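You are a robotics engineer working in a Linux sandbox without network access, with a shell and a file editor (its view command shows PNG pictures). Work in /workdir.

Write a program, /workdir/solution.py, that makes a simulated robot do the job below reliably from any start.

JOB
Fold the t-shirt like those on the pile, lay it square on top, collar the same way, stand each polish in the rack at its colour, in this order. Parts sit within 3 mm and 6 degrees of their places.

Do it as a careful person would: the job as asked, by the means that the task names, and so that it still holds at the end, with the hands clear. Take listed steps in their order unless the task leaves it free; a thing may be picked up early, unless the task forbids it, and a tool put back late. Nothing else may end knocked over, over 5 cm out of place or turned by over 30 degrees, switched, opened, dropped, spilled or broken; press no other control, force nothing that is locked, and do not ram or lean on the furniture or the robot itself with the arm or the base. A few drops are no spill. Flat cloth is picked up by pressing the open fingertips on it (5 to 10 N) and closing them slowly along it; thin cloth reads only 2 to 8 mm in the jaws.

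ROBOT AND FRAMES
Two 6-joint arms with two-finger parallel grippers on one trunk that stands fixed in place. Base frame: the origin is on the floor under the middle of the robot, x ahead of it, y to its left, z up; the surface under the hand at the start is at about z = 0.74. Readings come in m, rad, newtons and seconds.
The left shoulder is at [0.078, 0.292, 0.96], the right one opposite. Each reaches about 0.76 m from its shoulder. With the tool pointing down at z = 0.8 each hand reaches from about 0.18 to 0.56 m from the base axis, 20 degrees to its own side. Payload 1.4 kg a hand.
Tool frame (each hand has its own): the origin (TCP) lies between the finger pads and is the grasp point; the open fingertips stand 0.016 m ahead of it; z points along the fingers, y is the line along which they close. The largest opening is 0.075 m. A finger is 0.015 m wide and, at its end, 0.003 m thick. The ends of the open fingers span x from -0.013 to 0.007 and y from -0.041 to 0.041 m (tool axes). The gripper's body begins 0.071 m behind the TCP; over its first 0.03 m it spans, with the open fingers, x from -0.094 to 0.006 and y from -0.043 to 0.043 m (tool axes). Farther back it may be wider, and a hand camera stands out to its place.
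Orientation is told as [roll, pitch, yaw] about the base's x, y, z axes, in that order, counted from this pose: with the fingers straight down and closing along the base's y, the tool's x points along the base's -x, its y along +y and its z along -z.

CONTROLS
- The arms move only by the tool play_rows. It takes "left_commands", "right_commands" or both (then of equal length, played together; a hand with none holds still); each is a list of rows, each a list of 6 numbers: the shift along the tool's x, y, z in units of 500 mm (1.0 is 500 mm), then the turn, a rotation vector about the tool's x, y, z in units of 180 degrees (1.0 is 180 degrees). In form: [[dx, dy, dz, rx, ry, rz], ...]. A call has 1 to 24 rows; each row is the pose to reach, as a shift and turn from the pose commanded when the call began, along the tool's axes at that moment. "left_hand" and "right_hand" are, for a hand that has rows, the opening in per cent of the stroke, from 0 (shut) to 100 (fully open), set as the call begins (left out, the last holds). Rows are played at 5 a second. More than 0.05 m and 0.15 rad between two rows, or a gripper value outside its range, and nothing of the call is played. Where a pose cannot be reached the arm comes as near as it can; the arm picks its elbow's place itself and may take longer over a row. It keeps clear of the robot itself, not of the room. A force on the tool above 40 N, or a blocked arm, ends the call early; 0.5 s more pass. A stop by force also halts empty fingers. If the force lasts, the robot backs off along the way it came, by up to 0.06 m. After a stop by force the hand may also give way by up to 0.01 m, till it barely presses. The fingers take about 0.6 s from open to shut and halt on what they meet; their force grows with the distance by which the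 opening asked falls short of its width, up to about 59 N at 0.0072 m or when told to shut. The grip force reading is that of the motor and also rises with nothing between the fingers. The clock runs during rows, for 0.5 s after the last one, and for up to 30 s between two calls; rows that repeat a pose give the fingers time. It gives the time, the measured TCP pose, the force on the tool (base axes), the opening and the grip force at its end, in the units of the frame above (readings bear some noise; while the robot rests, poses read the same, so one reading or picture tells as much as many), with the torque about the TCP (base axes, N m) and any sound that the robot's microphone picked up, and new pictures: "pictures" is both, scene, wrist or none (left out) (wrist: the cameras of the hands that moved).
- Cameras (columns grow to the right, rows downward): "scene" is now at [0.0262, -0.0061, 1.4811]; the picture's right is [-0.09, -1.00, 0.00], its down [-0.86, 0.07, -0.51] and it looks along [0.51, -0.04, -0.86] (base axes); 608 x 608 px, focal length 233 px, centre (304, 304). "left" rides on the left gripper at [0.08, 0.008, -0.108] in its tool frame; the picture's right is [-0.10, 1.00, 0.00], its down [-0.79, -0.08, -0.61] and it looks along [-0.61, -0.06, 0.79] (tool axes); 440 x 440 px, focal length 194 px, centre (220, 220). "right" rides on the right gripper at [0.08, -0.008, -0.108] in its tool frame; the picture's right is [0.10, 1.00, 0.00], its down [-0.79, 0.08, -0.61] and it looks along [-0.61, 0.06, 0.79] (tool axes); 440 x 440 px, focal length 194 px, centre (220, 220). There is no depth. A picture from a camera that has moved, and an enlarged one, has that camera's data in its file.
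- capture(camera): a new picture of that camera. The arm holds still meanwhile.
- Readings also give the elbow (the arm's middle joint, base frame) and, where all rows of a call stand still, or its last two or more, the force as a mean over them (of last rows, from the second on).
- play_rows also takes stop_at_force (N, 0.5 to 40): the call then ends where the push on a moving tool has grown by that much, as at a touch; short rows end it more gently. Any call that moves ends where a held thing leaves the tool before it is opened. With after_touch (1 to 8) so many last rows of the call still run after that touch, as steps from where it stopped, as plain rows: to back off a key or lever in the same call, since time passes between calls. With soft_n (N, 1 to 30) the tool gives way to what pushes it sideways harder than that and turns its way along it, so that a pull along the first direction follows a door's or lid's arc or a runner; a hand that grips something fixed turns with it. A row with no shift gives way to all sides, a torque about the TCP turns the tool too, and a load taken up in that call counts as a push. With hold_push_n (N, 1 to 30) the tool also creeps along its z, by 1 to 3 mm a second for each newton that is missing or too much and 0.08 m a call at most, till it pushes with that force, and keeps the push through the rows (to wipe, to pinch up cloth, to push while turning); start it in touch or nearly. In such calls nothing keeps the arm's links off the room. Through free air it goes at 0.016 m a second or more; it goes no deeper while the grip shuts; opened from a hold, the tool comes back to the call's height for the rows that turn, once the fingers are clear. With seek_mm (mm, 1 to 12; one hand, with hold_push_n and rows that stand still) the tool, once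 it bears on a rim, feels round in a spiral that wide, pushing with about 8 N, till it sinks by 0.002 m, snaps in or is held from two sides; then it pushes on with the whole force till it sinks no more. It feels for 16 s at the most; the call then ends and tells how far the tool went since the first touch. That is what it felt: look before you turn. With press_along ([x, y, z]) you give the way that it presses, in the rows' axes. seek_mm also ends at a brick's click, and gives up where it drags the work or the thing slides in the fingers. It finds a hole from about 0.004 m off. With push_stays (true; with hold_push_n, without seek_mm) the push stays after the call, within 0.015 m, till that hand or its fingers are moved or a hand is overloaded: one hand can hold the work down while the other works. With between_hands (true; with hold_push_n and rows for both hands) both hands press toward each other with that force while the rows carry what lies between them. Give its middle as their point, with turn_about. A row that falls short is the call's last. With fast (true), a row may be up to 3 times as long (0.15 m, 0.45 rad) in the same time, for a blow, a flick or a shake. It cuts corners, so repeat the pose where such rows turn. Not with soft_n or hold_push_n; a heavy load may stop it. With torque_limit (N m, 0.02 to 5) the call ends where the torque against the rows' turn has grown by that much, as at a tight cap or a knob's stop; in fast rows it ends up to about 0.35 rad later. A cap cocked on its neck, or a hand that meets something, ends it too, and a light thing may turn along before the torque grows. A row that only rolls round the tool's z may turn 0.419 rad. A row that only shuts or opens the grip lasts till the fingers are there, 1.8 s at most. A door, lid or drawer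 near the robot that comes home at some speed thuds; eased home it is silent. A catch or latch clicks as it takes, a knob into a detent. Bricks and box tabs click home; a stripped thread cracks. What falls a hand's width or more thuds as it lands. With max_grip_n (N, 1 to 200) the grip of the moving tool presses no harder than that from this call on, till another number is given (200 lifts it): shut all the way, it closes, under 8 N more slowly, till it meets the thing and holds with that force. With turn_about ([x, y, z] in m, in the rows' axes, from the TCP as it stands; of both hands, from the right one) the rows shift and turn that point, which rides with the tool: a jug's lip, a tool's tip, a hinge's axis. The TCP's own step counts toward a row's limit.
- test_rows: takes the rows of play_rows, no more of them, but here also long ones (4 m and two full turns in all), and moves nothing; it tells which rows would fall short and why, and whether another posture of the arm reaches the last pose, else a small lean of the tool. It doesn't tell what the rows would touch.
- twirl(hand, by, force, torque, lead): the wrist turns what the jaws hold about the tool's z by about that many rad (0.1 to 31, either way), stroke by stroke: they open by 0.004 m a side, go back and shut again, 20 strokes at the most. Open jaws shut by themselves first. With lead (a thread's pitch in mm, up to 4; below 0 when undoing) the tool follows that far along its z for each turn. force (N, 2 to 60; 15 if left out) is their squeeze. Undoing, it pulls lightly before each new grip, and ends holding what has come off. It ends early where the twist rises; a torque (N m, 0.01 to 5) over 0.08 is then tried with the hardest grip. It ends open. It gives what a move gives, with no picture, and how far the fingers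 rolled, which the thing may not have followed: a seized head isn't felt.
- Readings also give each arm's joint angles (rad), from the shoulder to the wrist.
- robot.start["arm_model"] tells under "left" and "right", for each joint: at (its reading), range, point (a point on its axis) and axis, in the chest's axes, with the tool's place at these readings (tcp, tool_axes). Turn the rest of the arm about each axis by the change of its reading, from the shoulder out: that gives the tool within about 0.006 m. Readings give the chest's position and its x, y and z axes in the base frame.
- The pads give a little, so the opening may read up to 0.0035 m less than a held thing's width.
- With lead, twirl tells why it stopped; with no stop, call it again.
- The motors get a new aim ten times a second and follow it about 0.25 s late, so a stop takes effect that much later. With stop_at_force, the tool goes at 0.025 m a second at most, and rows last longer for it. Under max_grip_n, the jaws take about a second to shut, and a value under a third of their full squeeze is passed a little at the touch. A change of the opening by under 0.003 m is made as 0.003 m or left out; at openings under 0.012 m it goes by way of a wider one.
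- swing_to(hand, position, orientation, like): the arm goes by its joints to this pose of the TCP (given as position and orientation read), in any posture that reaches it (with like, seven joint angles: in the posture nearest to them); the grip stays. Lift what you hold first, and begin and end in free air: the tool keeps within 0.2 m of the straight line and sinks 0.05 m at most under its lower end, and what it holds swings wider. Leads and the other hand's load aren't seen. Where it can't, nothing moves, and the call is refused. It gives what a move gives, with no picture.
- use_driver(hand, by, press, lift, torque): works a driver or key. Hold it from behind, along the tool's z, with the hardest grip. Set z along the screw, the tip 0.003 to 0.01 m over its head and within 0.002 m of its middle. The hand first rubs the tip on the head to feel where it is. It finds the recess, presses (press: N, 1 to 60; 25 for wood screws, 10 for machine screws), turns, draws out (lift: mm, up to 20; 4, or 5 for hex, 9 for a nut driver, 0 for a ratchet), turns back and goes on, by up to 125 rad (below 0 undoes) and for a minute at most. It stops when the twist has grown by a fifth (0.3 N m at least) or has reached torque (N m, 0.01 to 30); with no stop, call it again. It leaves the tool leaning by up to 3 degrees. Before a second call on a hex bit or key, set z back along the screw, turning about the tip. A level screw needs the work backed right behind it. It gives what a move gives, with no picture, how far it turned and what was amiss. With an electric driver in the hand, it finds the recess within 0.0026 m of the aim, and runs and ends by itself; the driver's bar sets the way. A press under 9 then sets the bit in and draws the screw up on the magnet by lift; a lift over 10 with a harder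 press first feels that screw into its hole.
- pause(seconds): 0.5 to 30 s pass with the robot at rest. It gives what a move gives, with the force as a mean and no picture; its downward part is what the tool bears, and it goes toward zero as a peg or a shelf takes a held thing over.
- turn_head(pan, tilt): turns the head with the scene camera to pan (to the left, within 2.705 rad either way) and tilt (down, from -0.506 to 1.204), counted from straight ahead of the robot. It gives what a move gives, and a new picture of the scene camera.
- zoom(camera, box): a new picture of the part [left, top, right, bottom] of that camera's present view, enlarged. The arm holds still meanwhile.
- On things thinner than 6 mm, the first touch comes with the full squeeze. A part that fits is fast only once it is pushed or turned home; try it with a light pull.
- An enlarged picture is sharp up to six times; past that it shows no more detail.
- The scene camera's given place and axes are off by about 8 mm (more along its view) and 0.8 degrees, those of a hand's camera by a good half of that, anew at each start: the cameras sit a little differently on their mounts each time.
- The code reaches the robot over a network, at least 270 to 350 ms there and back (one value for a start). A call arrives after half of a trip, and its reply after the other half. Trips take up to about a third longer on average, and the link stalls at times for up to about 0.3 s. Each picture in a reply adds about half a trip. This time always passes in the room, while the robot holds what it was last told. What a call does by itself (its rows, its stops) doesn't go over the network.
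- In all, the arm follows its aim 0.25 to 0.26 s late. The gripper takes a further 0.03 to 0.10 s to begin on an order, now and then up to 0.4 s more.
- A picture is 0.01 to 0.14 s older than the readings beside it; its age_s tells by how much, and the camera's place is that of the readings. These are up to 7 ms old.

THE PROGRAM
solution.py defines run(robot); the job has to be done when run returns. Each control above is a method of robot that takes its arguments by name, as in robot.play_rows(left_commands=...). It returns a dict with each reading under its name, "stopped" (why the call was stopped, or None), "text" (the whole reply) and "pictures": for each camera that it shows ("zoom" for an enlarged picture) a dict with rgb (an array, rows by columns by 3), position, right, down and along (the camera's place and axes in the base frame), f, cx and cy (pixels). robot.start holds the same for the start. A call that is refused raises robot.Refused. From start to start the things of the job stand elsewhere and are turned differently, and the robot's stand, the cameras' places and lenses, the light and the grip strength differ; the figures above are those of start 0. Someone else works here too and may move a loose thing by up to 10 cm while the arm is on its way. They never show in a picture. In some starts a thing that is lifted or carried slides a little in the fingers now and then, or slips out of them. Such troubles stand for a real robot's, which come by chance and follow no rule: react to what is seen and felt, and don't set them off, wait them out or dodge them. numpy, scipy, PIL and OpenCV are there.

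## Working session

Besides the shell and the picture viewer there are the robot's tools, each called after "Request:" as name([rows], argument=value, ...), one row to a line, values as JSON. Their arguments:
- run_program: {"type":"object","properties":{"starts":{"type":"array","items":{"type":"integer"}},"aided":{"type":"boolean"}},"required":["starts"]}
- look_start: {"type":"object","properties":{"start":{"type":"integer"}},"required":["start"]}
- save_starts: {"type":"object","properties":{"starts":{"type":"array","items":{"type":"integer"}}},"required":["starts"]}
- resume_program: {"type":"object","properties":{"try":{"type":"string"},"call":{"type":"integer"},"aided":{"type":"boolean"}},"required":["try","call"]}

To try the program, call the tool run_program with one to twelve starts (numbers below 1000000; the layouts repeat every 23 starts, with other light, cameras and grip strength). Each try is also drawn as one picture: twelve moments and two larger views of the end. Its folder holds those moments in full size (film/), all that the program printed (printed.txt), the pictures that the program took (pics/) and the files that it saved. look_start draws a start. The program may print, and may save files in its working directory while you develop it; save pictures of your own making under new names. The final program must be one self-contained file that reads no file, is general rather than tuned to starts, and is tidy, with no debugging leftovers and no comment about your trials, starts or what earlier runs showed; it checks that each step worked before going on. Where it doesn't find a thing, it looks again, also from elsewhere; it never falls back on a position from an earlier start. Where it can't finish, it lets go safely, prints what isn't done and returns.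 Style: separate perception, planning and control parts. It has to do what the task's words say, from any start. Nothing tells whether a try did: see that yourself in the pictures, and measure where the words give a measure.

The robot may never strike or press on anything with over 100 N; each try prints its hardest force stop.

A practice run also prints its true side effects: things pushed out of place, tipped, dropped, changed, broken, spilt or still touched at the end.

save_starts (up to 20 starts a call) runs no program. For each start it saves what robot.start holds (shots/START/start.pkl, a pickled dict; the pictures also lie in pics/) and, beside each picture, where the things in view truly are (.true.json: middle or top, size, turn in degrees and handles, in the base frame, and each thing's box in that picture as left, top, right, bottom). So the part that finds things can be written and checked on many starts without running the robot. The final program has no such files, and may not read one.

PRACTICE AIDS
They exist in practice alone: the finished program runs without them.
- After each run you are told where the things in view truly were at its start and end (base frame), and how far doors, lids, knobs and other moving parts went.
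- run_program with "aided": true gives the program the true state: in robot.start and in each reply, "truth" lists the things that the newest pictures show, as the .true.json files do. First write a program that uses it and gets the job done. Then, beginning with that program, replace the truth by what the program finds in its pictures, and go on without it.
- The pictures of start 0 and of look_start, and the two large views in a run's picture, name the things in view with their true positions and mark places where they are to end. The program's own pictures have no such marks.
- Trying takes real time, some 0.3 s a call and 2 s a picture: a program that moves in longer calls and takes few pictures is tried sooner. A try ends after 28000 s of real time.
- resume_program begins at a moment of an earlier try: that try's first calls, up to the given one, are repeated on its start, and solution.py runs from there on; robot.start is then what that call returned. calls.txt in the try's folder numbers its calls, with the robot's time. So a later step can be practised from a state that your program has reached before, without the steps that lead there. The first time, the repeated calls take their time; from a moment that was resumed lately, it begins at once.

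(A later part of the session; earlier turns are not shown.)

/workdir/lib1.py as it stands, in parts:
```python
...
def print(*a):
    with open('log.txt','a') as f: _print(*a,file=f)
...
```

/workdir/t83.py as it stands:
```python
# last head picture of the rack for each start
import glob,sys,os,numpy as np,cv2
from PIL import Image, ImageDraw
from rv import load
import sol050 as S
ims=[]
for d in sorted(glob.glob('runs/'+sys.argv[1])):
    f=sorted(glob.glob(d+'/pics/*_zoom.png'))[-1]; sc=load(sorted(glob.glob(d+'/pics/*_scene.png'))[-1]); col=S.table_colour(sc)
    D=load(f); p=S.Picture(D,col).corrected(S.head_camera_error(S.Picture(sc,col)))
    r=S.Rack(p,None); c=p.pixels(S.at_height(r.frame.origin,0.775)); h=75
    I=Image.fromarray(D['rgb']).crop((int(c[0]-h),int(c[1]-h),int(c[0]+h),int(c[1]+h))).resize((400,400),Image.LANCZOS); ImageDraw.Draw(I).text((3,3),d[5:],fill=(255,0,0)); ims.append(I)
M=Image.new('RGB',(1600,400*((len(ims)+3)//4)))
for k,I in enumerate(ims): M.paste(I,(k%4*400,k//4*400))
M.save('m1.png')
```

View /workdir/m0.png

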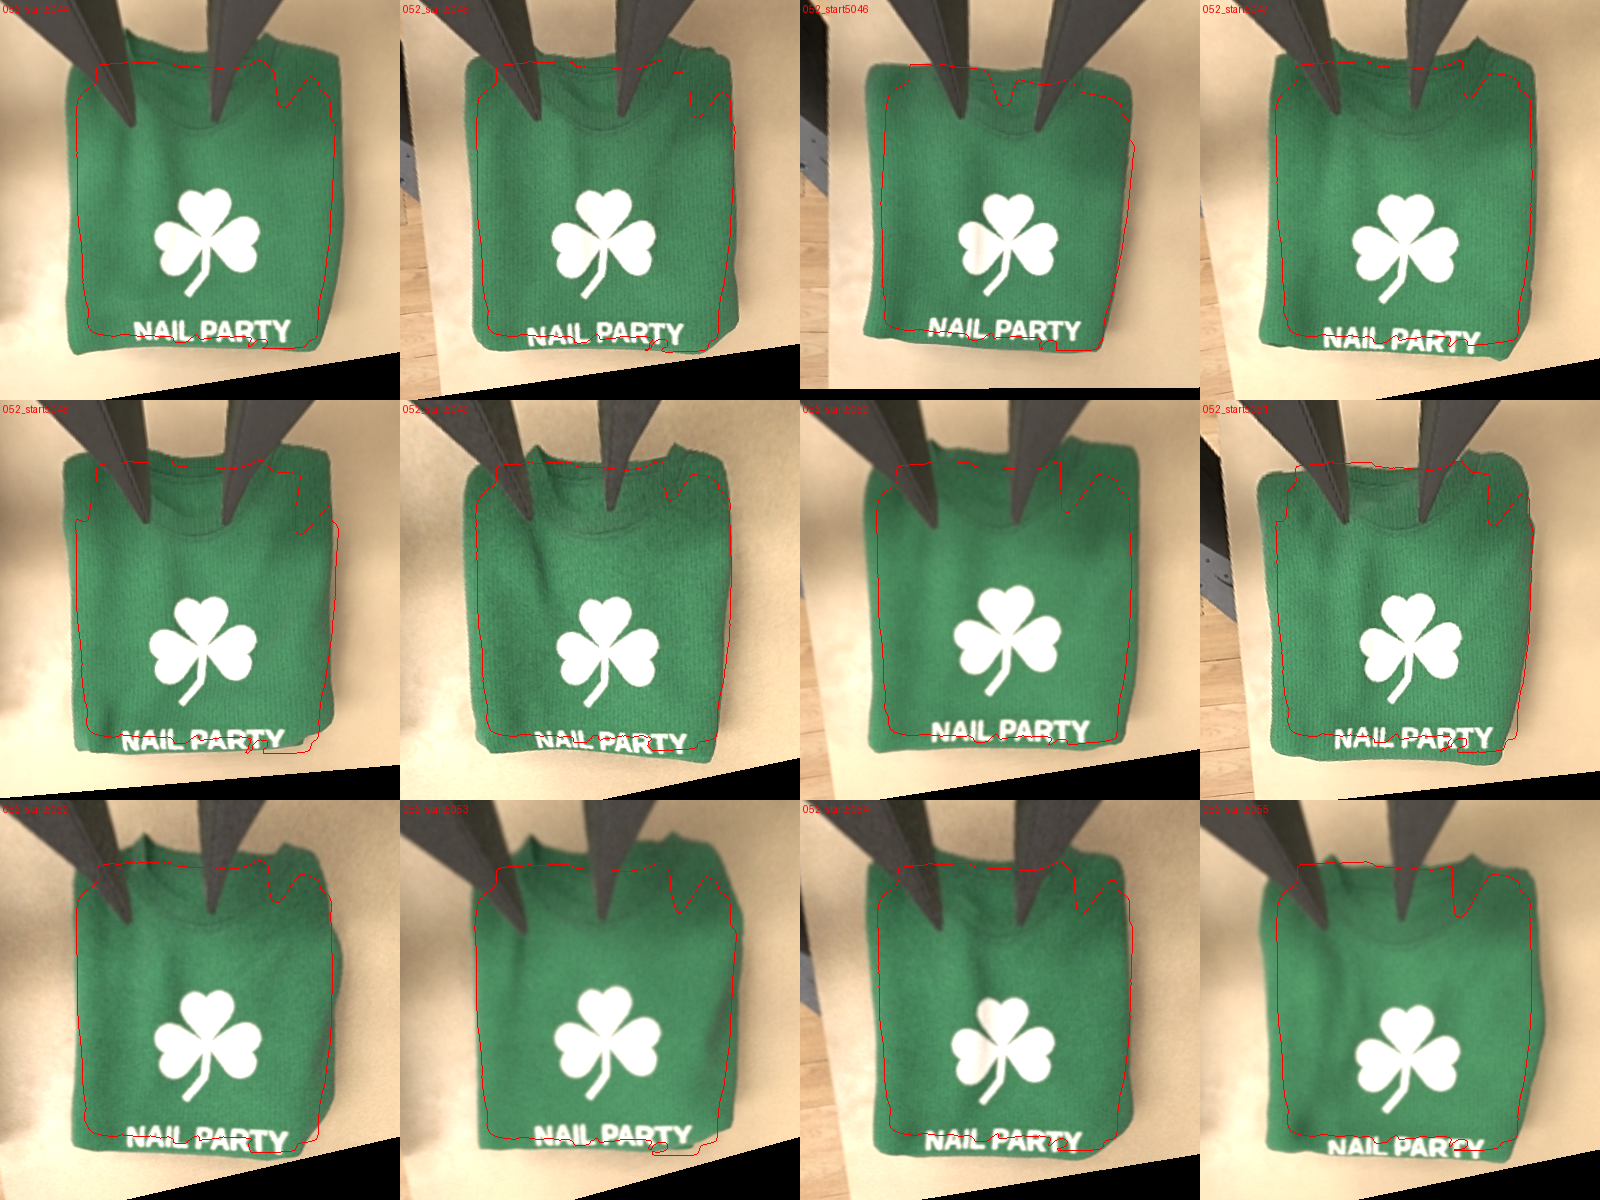

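```bash
cd /workdir && python3 t83.py '052_*' && python3 rv.py end '052_*'; python3 - <<'E'
import numpy as np
H=np.array([(0.05,0.032),(0,0.032),(-0.05,0.032),(0.025,-0.0202),(-0.025,-0.0202)])
D={5044:((.571,.324,-93),[(.605,.372),(.602,.322),(.6,.273),(.551,.35),(.549,.3)]),
5045:((.621,.266,124),[(.623,.208),(.596,.249),(.568,.29),(.652,.258),(.625,.299)]),
5046:((.637,.245,-108),[(.683,.282),(.667,.235),(.651,.188),(.625,.276),(.609,.228)]),
5047:((.637,.314,-71),[(.649,.371),(.665,.324),(.682,.277),(.609,.331),(.624,.283)]),
5048:((.566,.296,-31),[(.539,.348),(.583,.323),(.626,.297),(.535,.29),(.578,.265)]),
5049:((.57,.241,-69),[(.581,.299),(.599,.252),(.617,.206),(.542,.257),(.56,.211)]),
5050:((.609,.299,-89),[(.638,.349),(.64,.3),(.641,.25),(.587,.324),(.587,.274)]),
5051:((.675,.244,53),[(.621,.223),(.651,.263),(.68,.303),(.678,.212),(.707,.252)]),
5052:((.568,.229,-97),[(.604,.275),(.598,.225),(.592,.177),(.549,.257),(.543,.207)]),
5053:((.546,.23,-88),[(.575,.281),(.576,.231),(.578,.181),(.524,.255),(.526,.204)]),
5054:((.668,.259,-30),[(.641,.311),(.683,.285),(.727,.26),(.636,.253),(.679,.228)]),
5055:((.573,.252,77),[(.531,.21),(.543,.259),(.553,.307),(.587,.223),(.598,.272)])}
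for s,((x,y,a),B) in D.items():
    a=np.radians(a);R=np.array([[np.cos(a),-np.sin(a)],[np.sin(a),np.cos(a)]])
    L=(np.array(B)-(x,y))@R; d=np.linalg.norm(L[:,None]-H,axis=-1)
    print(s,d.argmin(1),np.round(1000*d.min(1),1))
E
cmp solution.py runs/052_start5055/solution.py && echo final-is-tested
```

```text
5044 [2 1 0 4 3] [0.6 1.  0.7 1.1 0.5]
5045 [2 1 0 4 3] [1.5 1.8 1.6 1.5 1.6]
5046 [2 1 0 4 3] [0.7 0.4 1.1 1.1 1.2]
5047 [2 1 0 4 3] [2.1 2.3 1.5 0.8 2.2]
5048 [2 1 0 4 3] [1.3 0.7 0.9 1.8 1.3]
5049 [2 1 0 4 3] [1.  1.  0.8 0.2 0.6]
5050 [2 1 0 4 3] [2.2 1.1 1.  1.4 2.3]
5051 [2 1 0 4 3] [1.7 1.6 0.5 1.9 0.8]
5052 [2 1 0 4 3] [1.9 1.8 2.3 2.1 1.9]
5053 [2 1 0 4 3] [1.2 2.  1.7 1.2 0.8]
5054 [2 1 0 4 3] [0.8 2.  1.7 1.  1.1]
5055 [2 1 0 4 3] [0.6 1.2 0.9 0.1 0.4]
final-is-tested
```

View /workdir/m1.png

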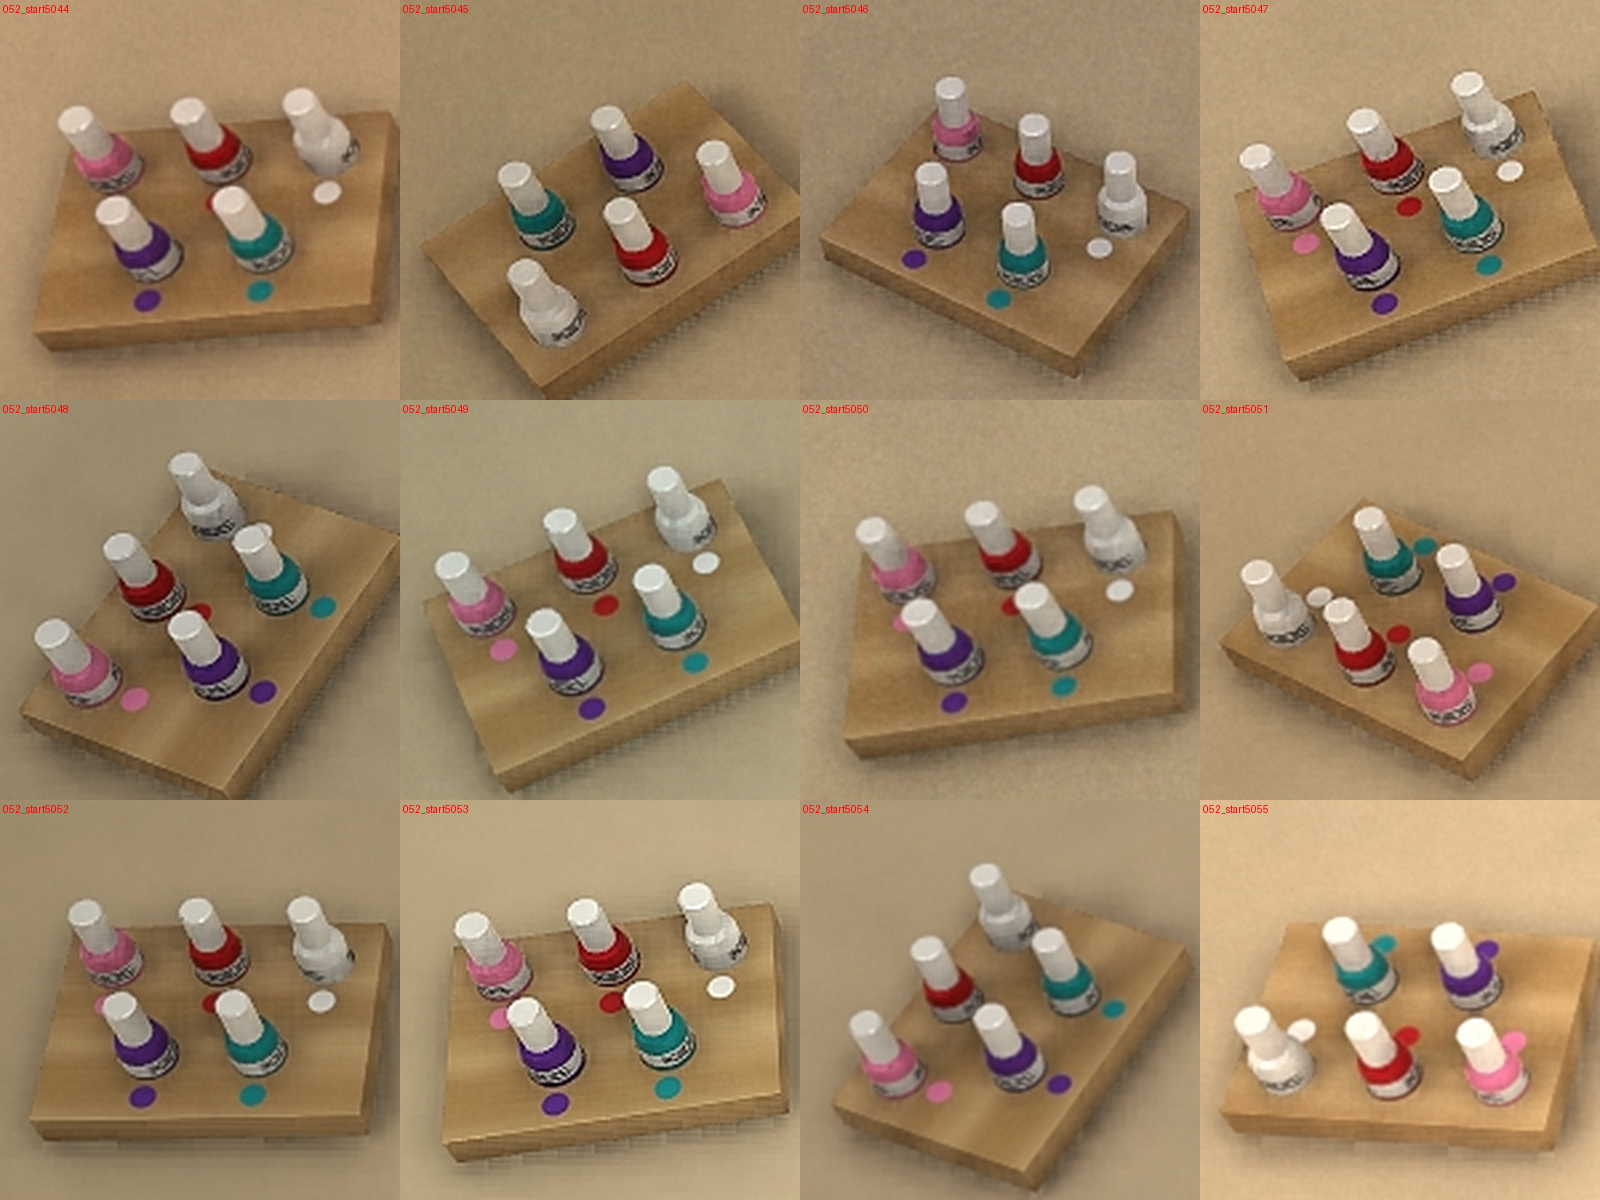

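View /workdir/m.png

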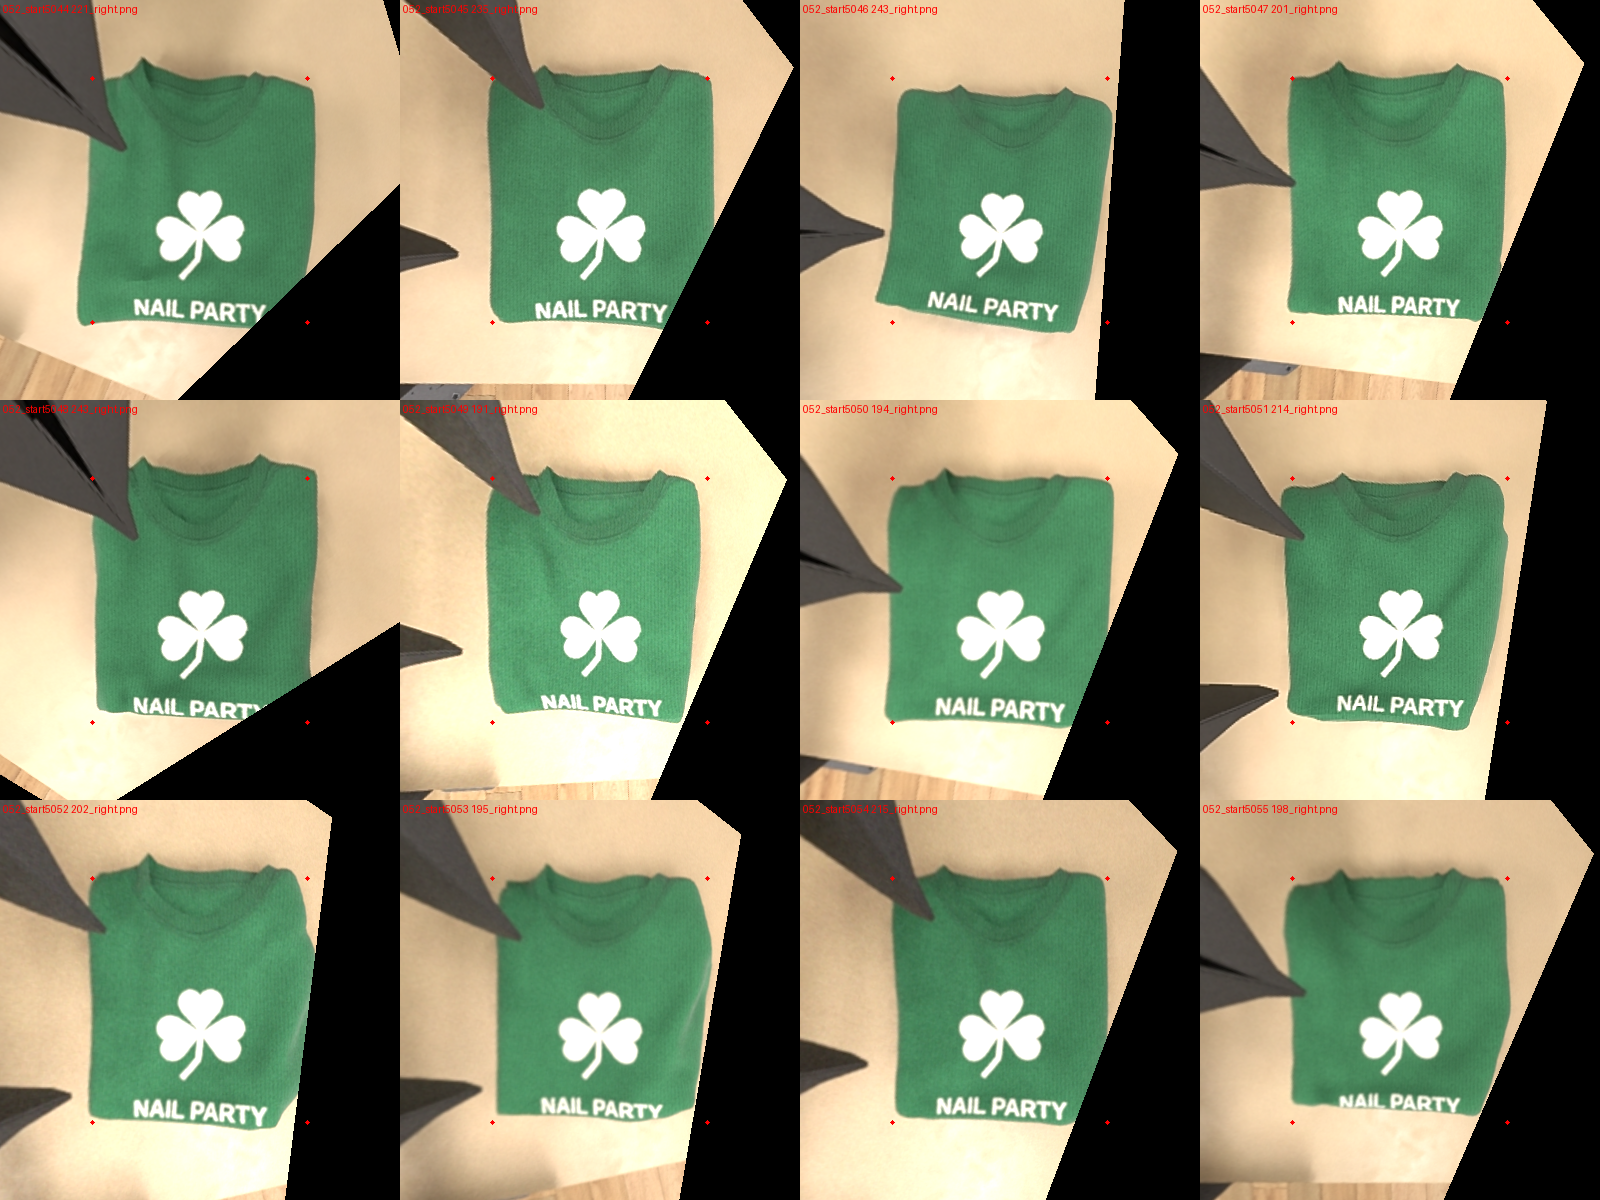

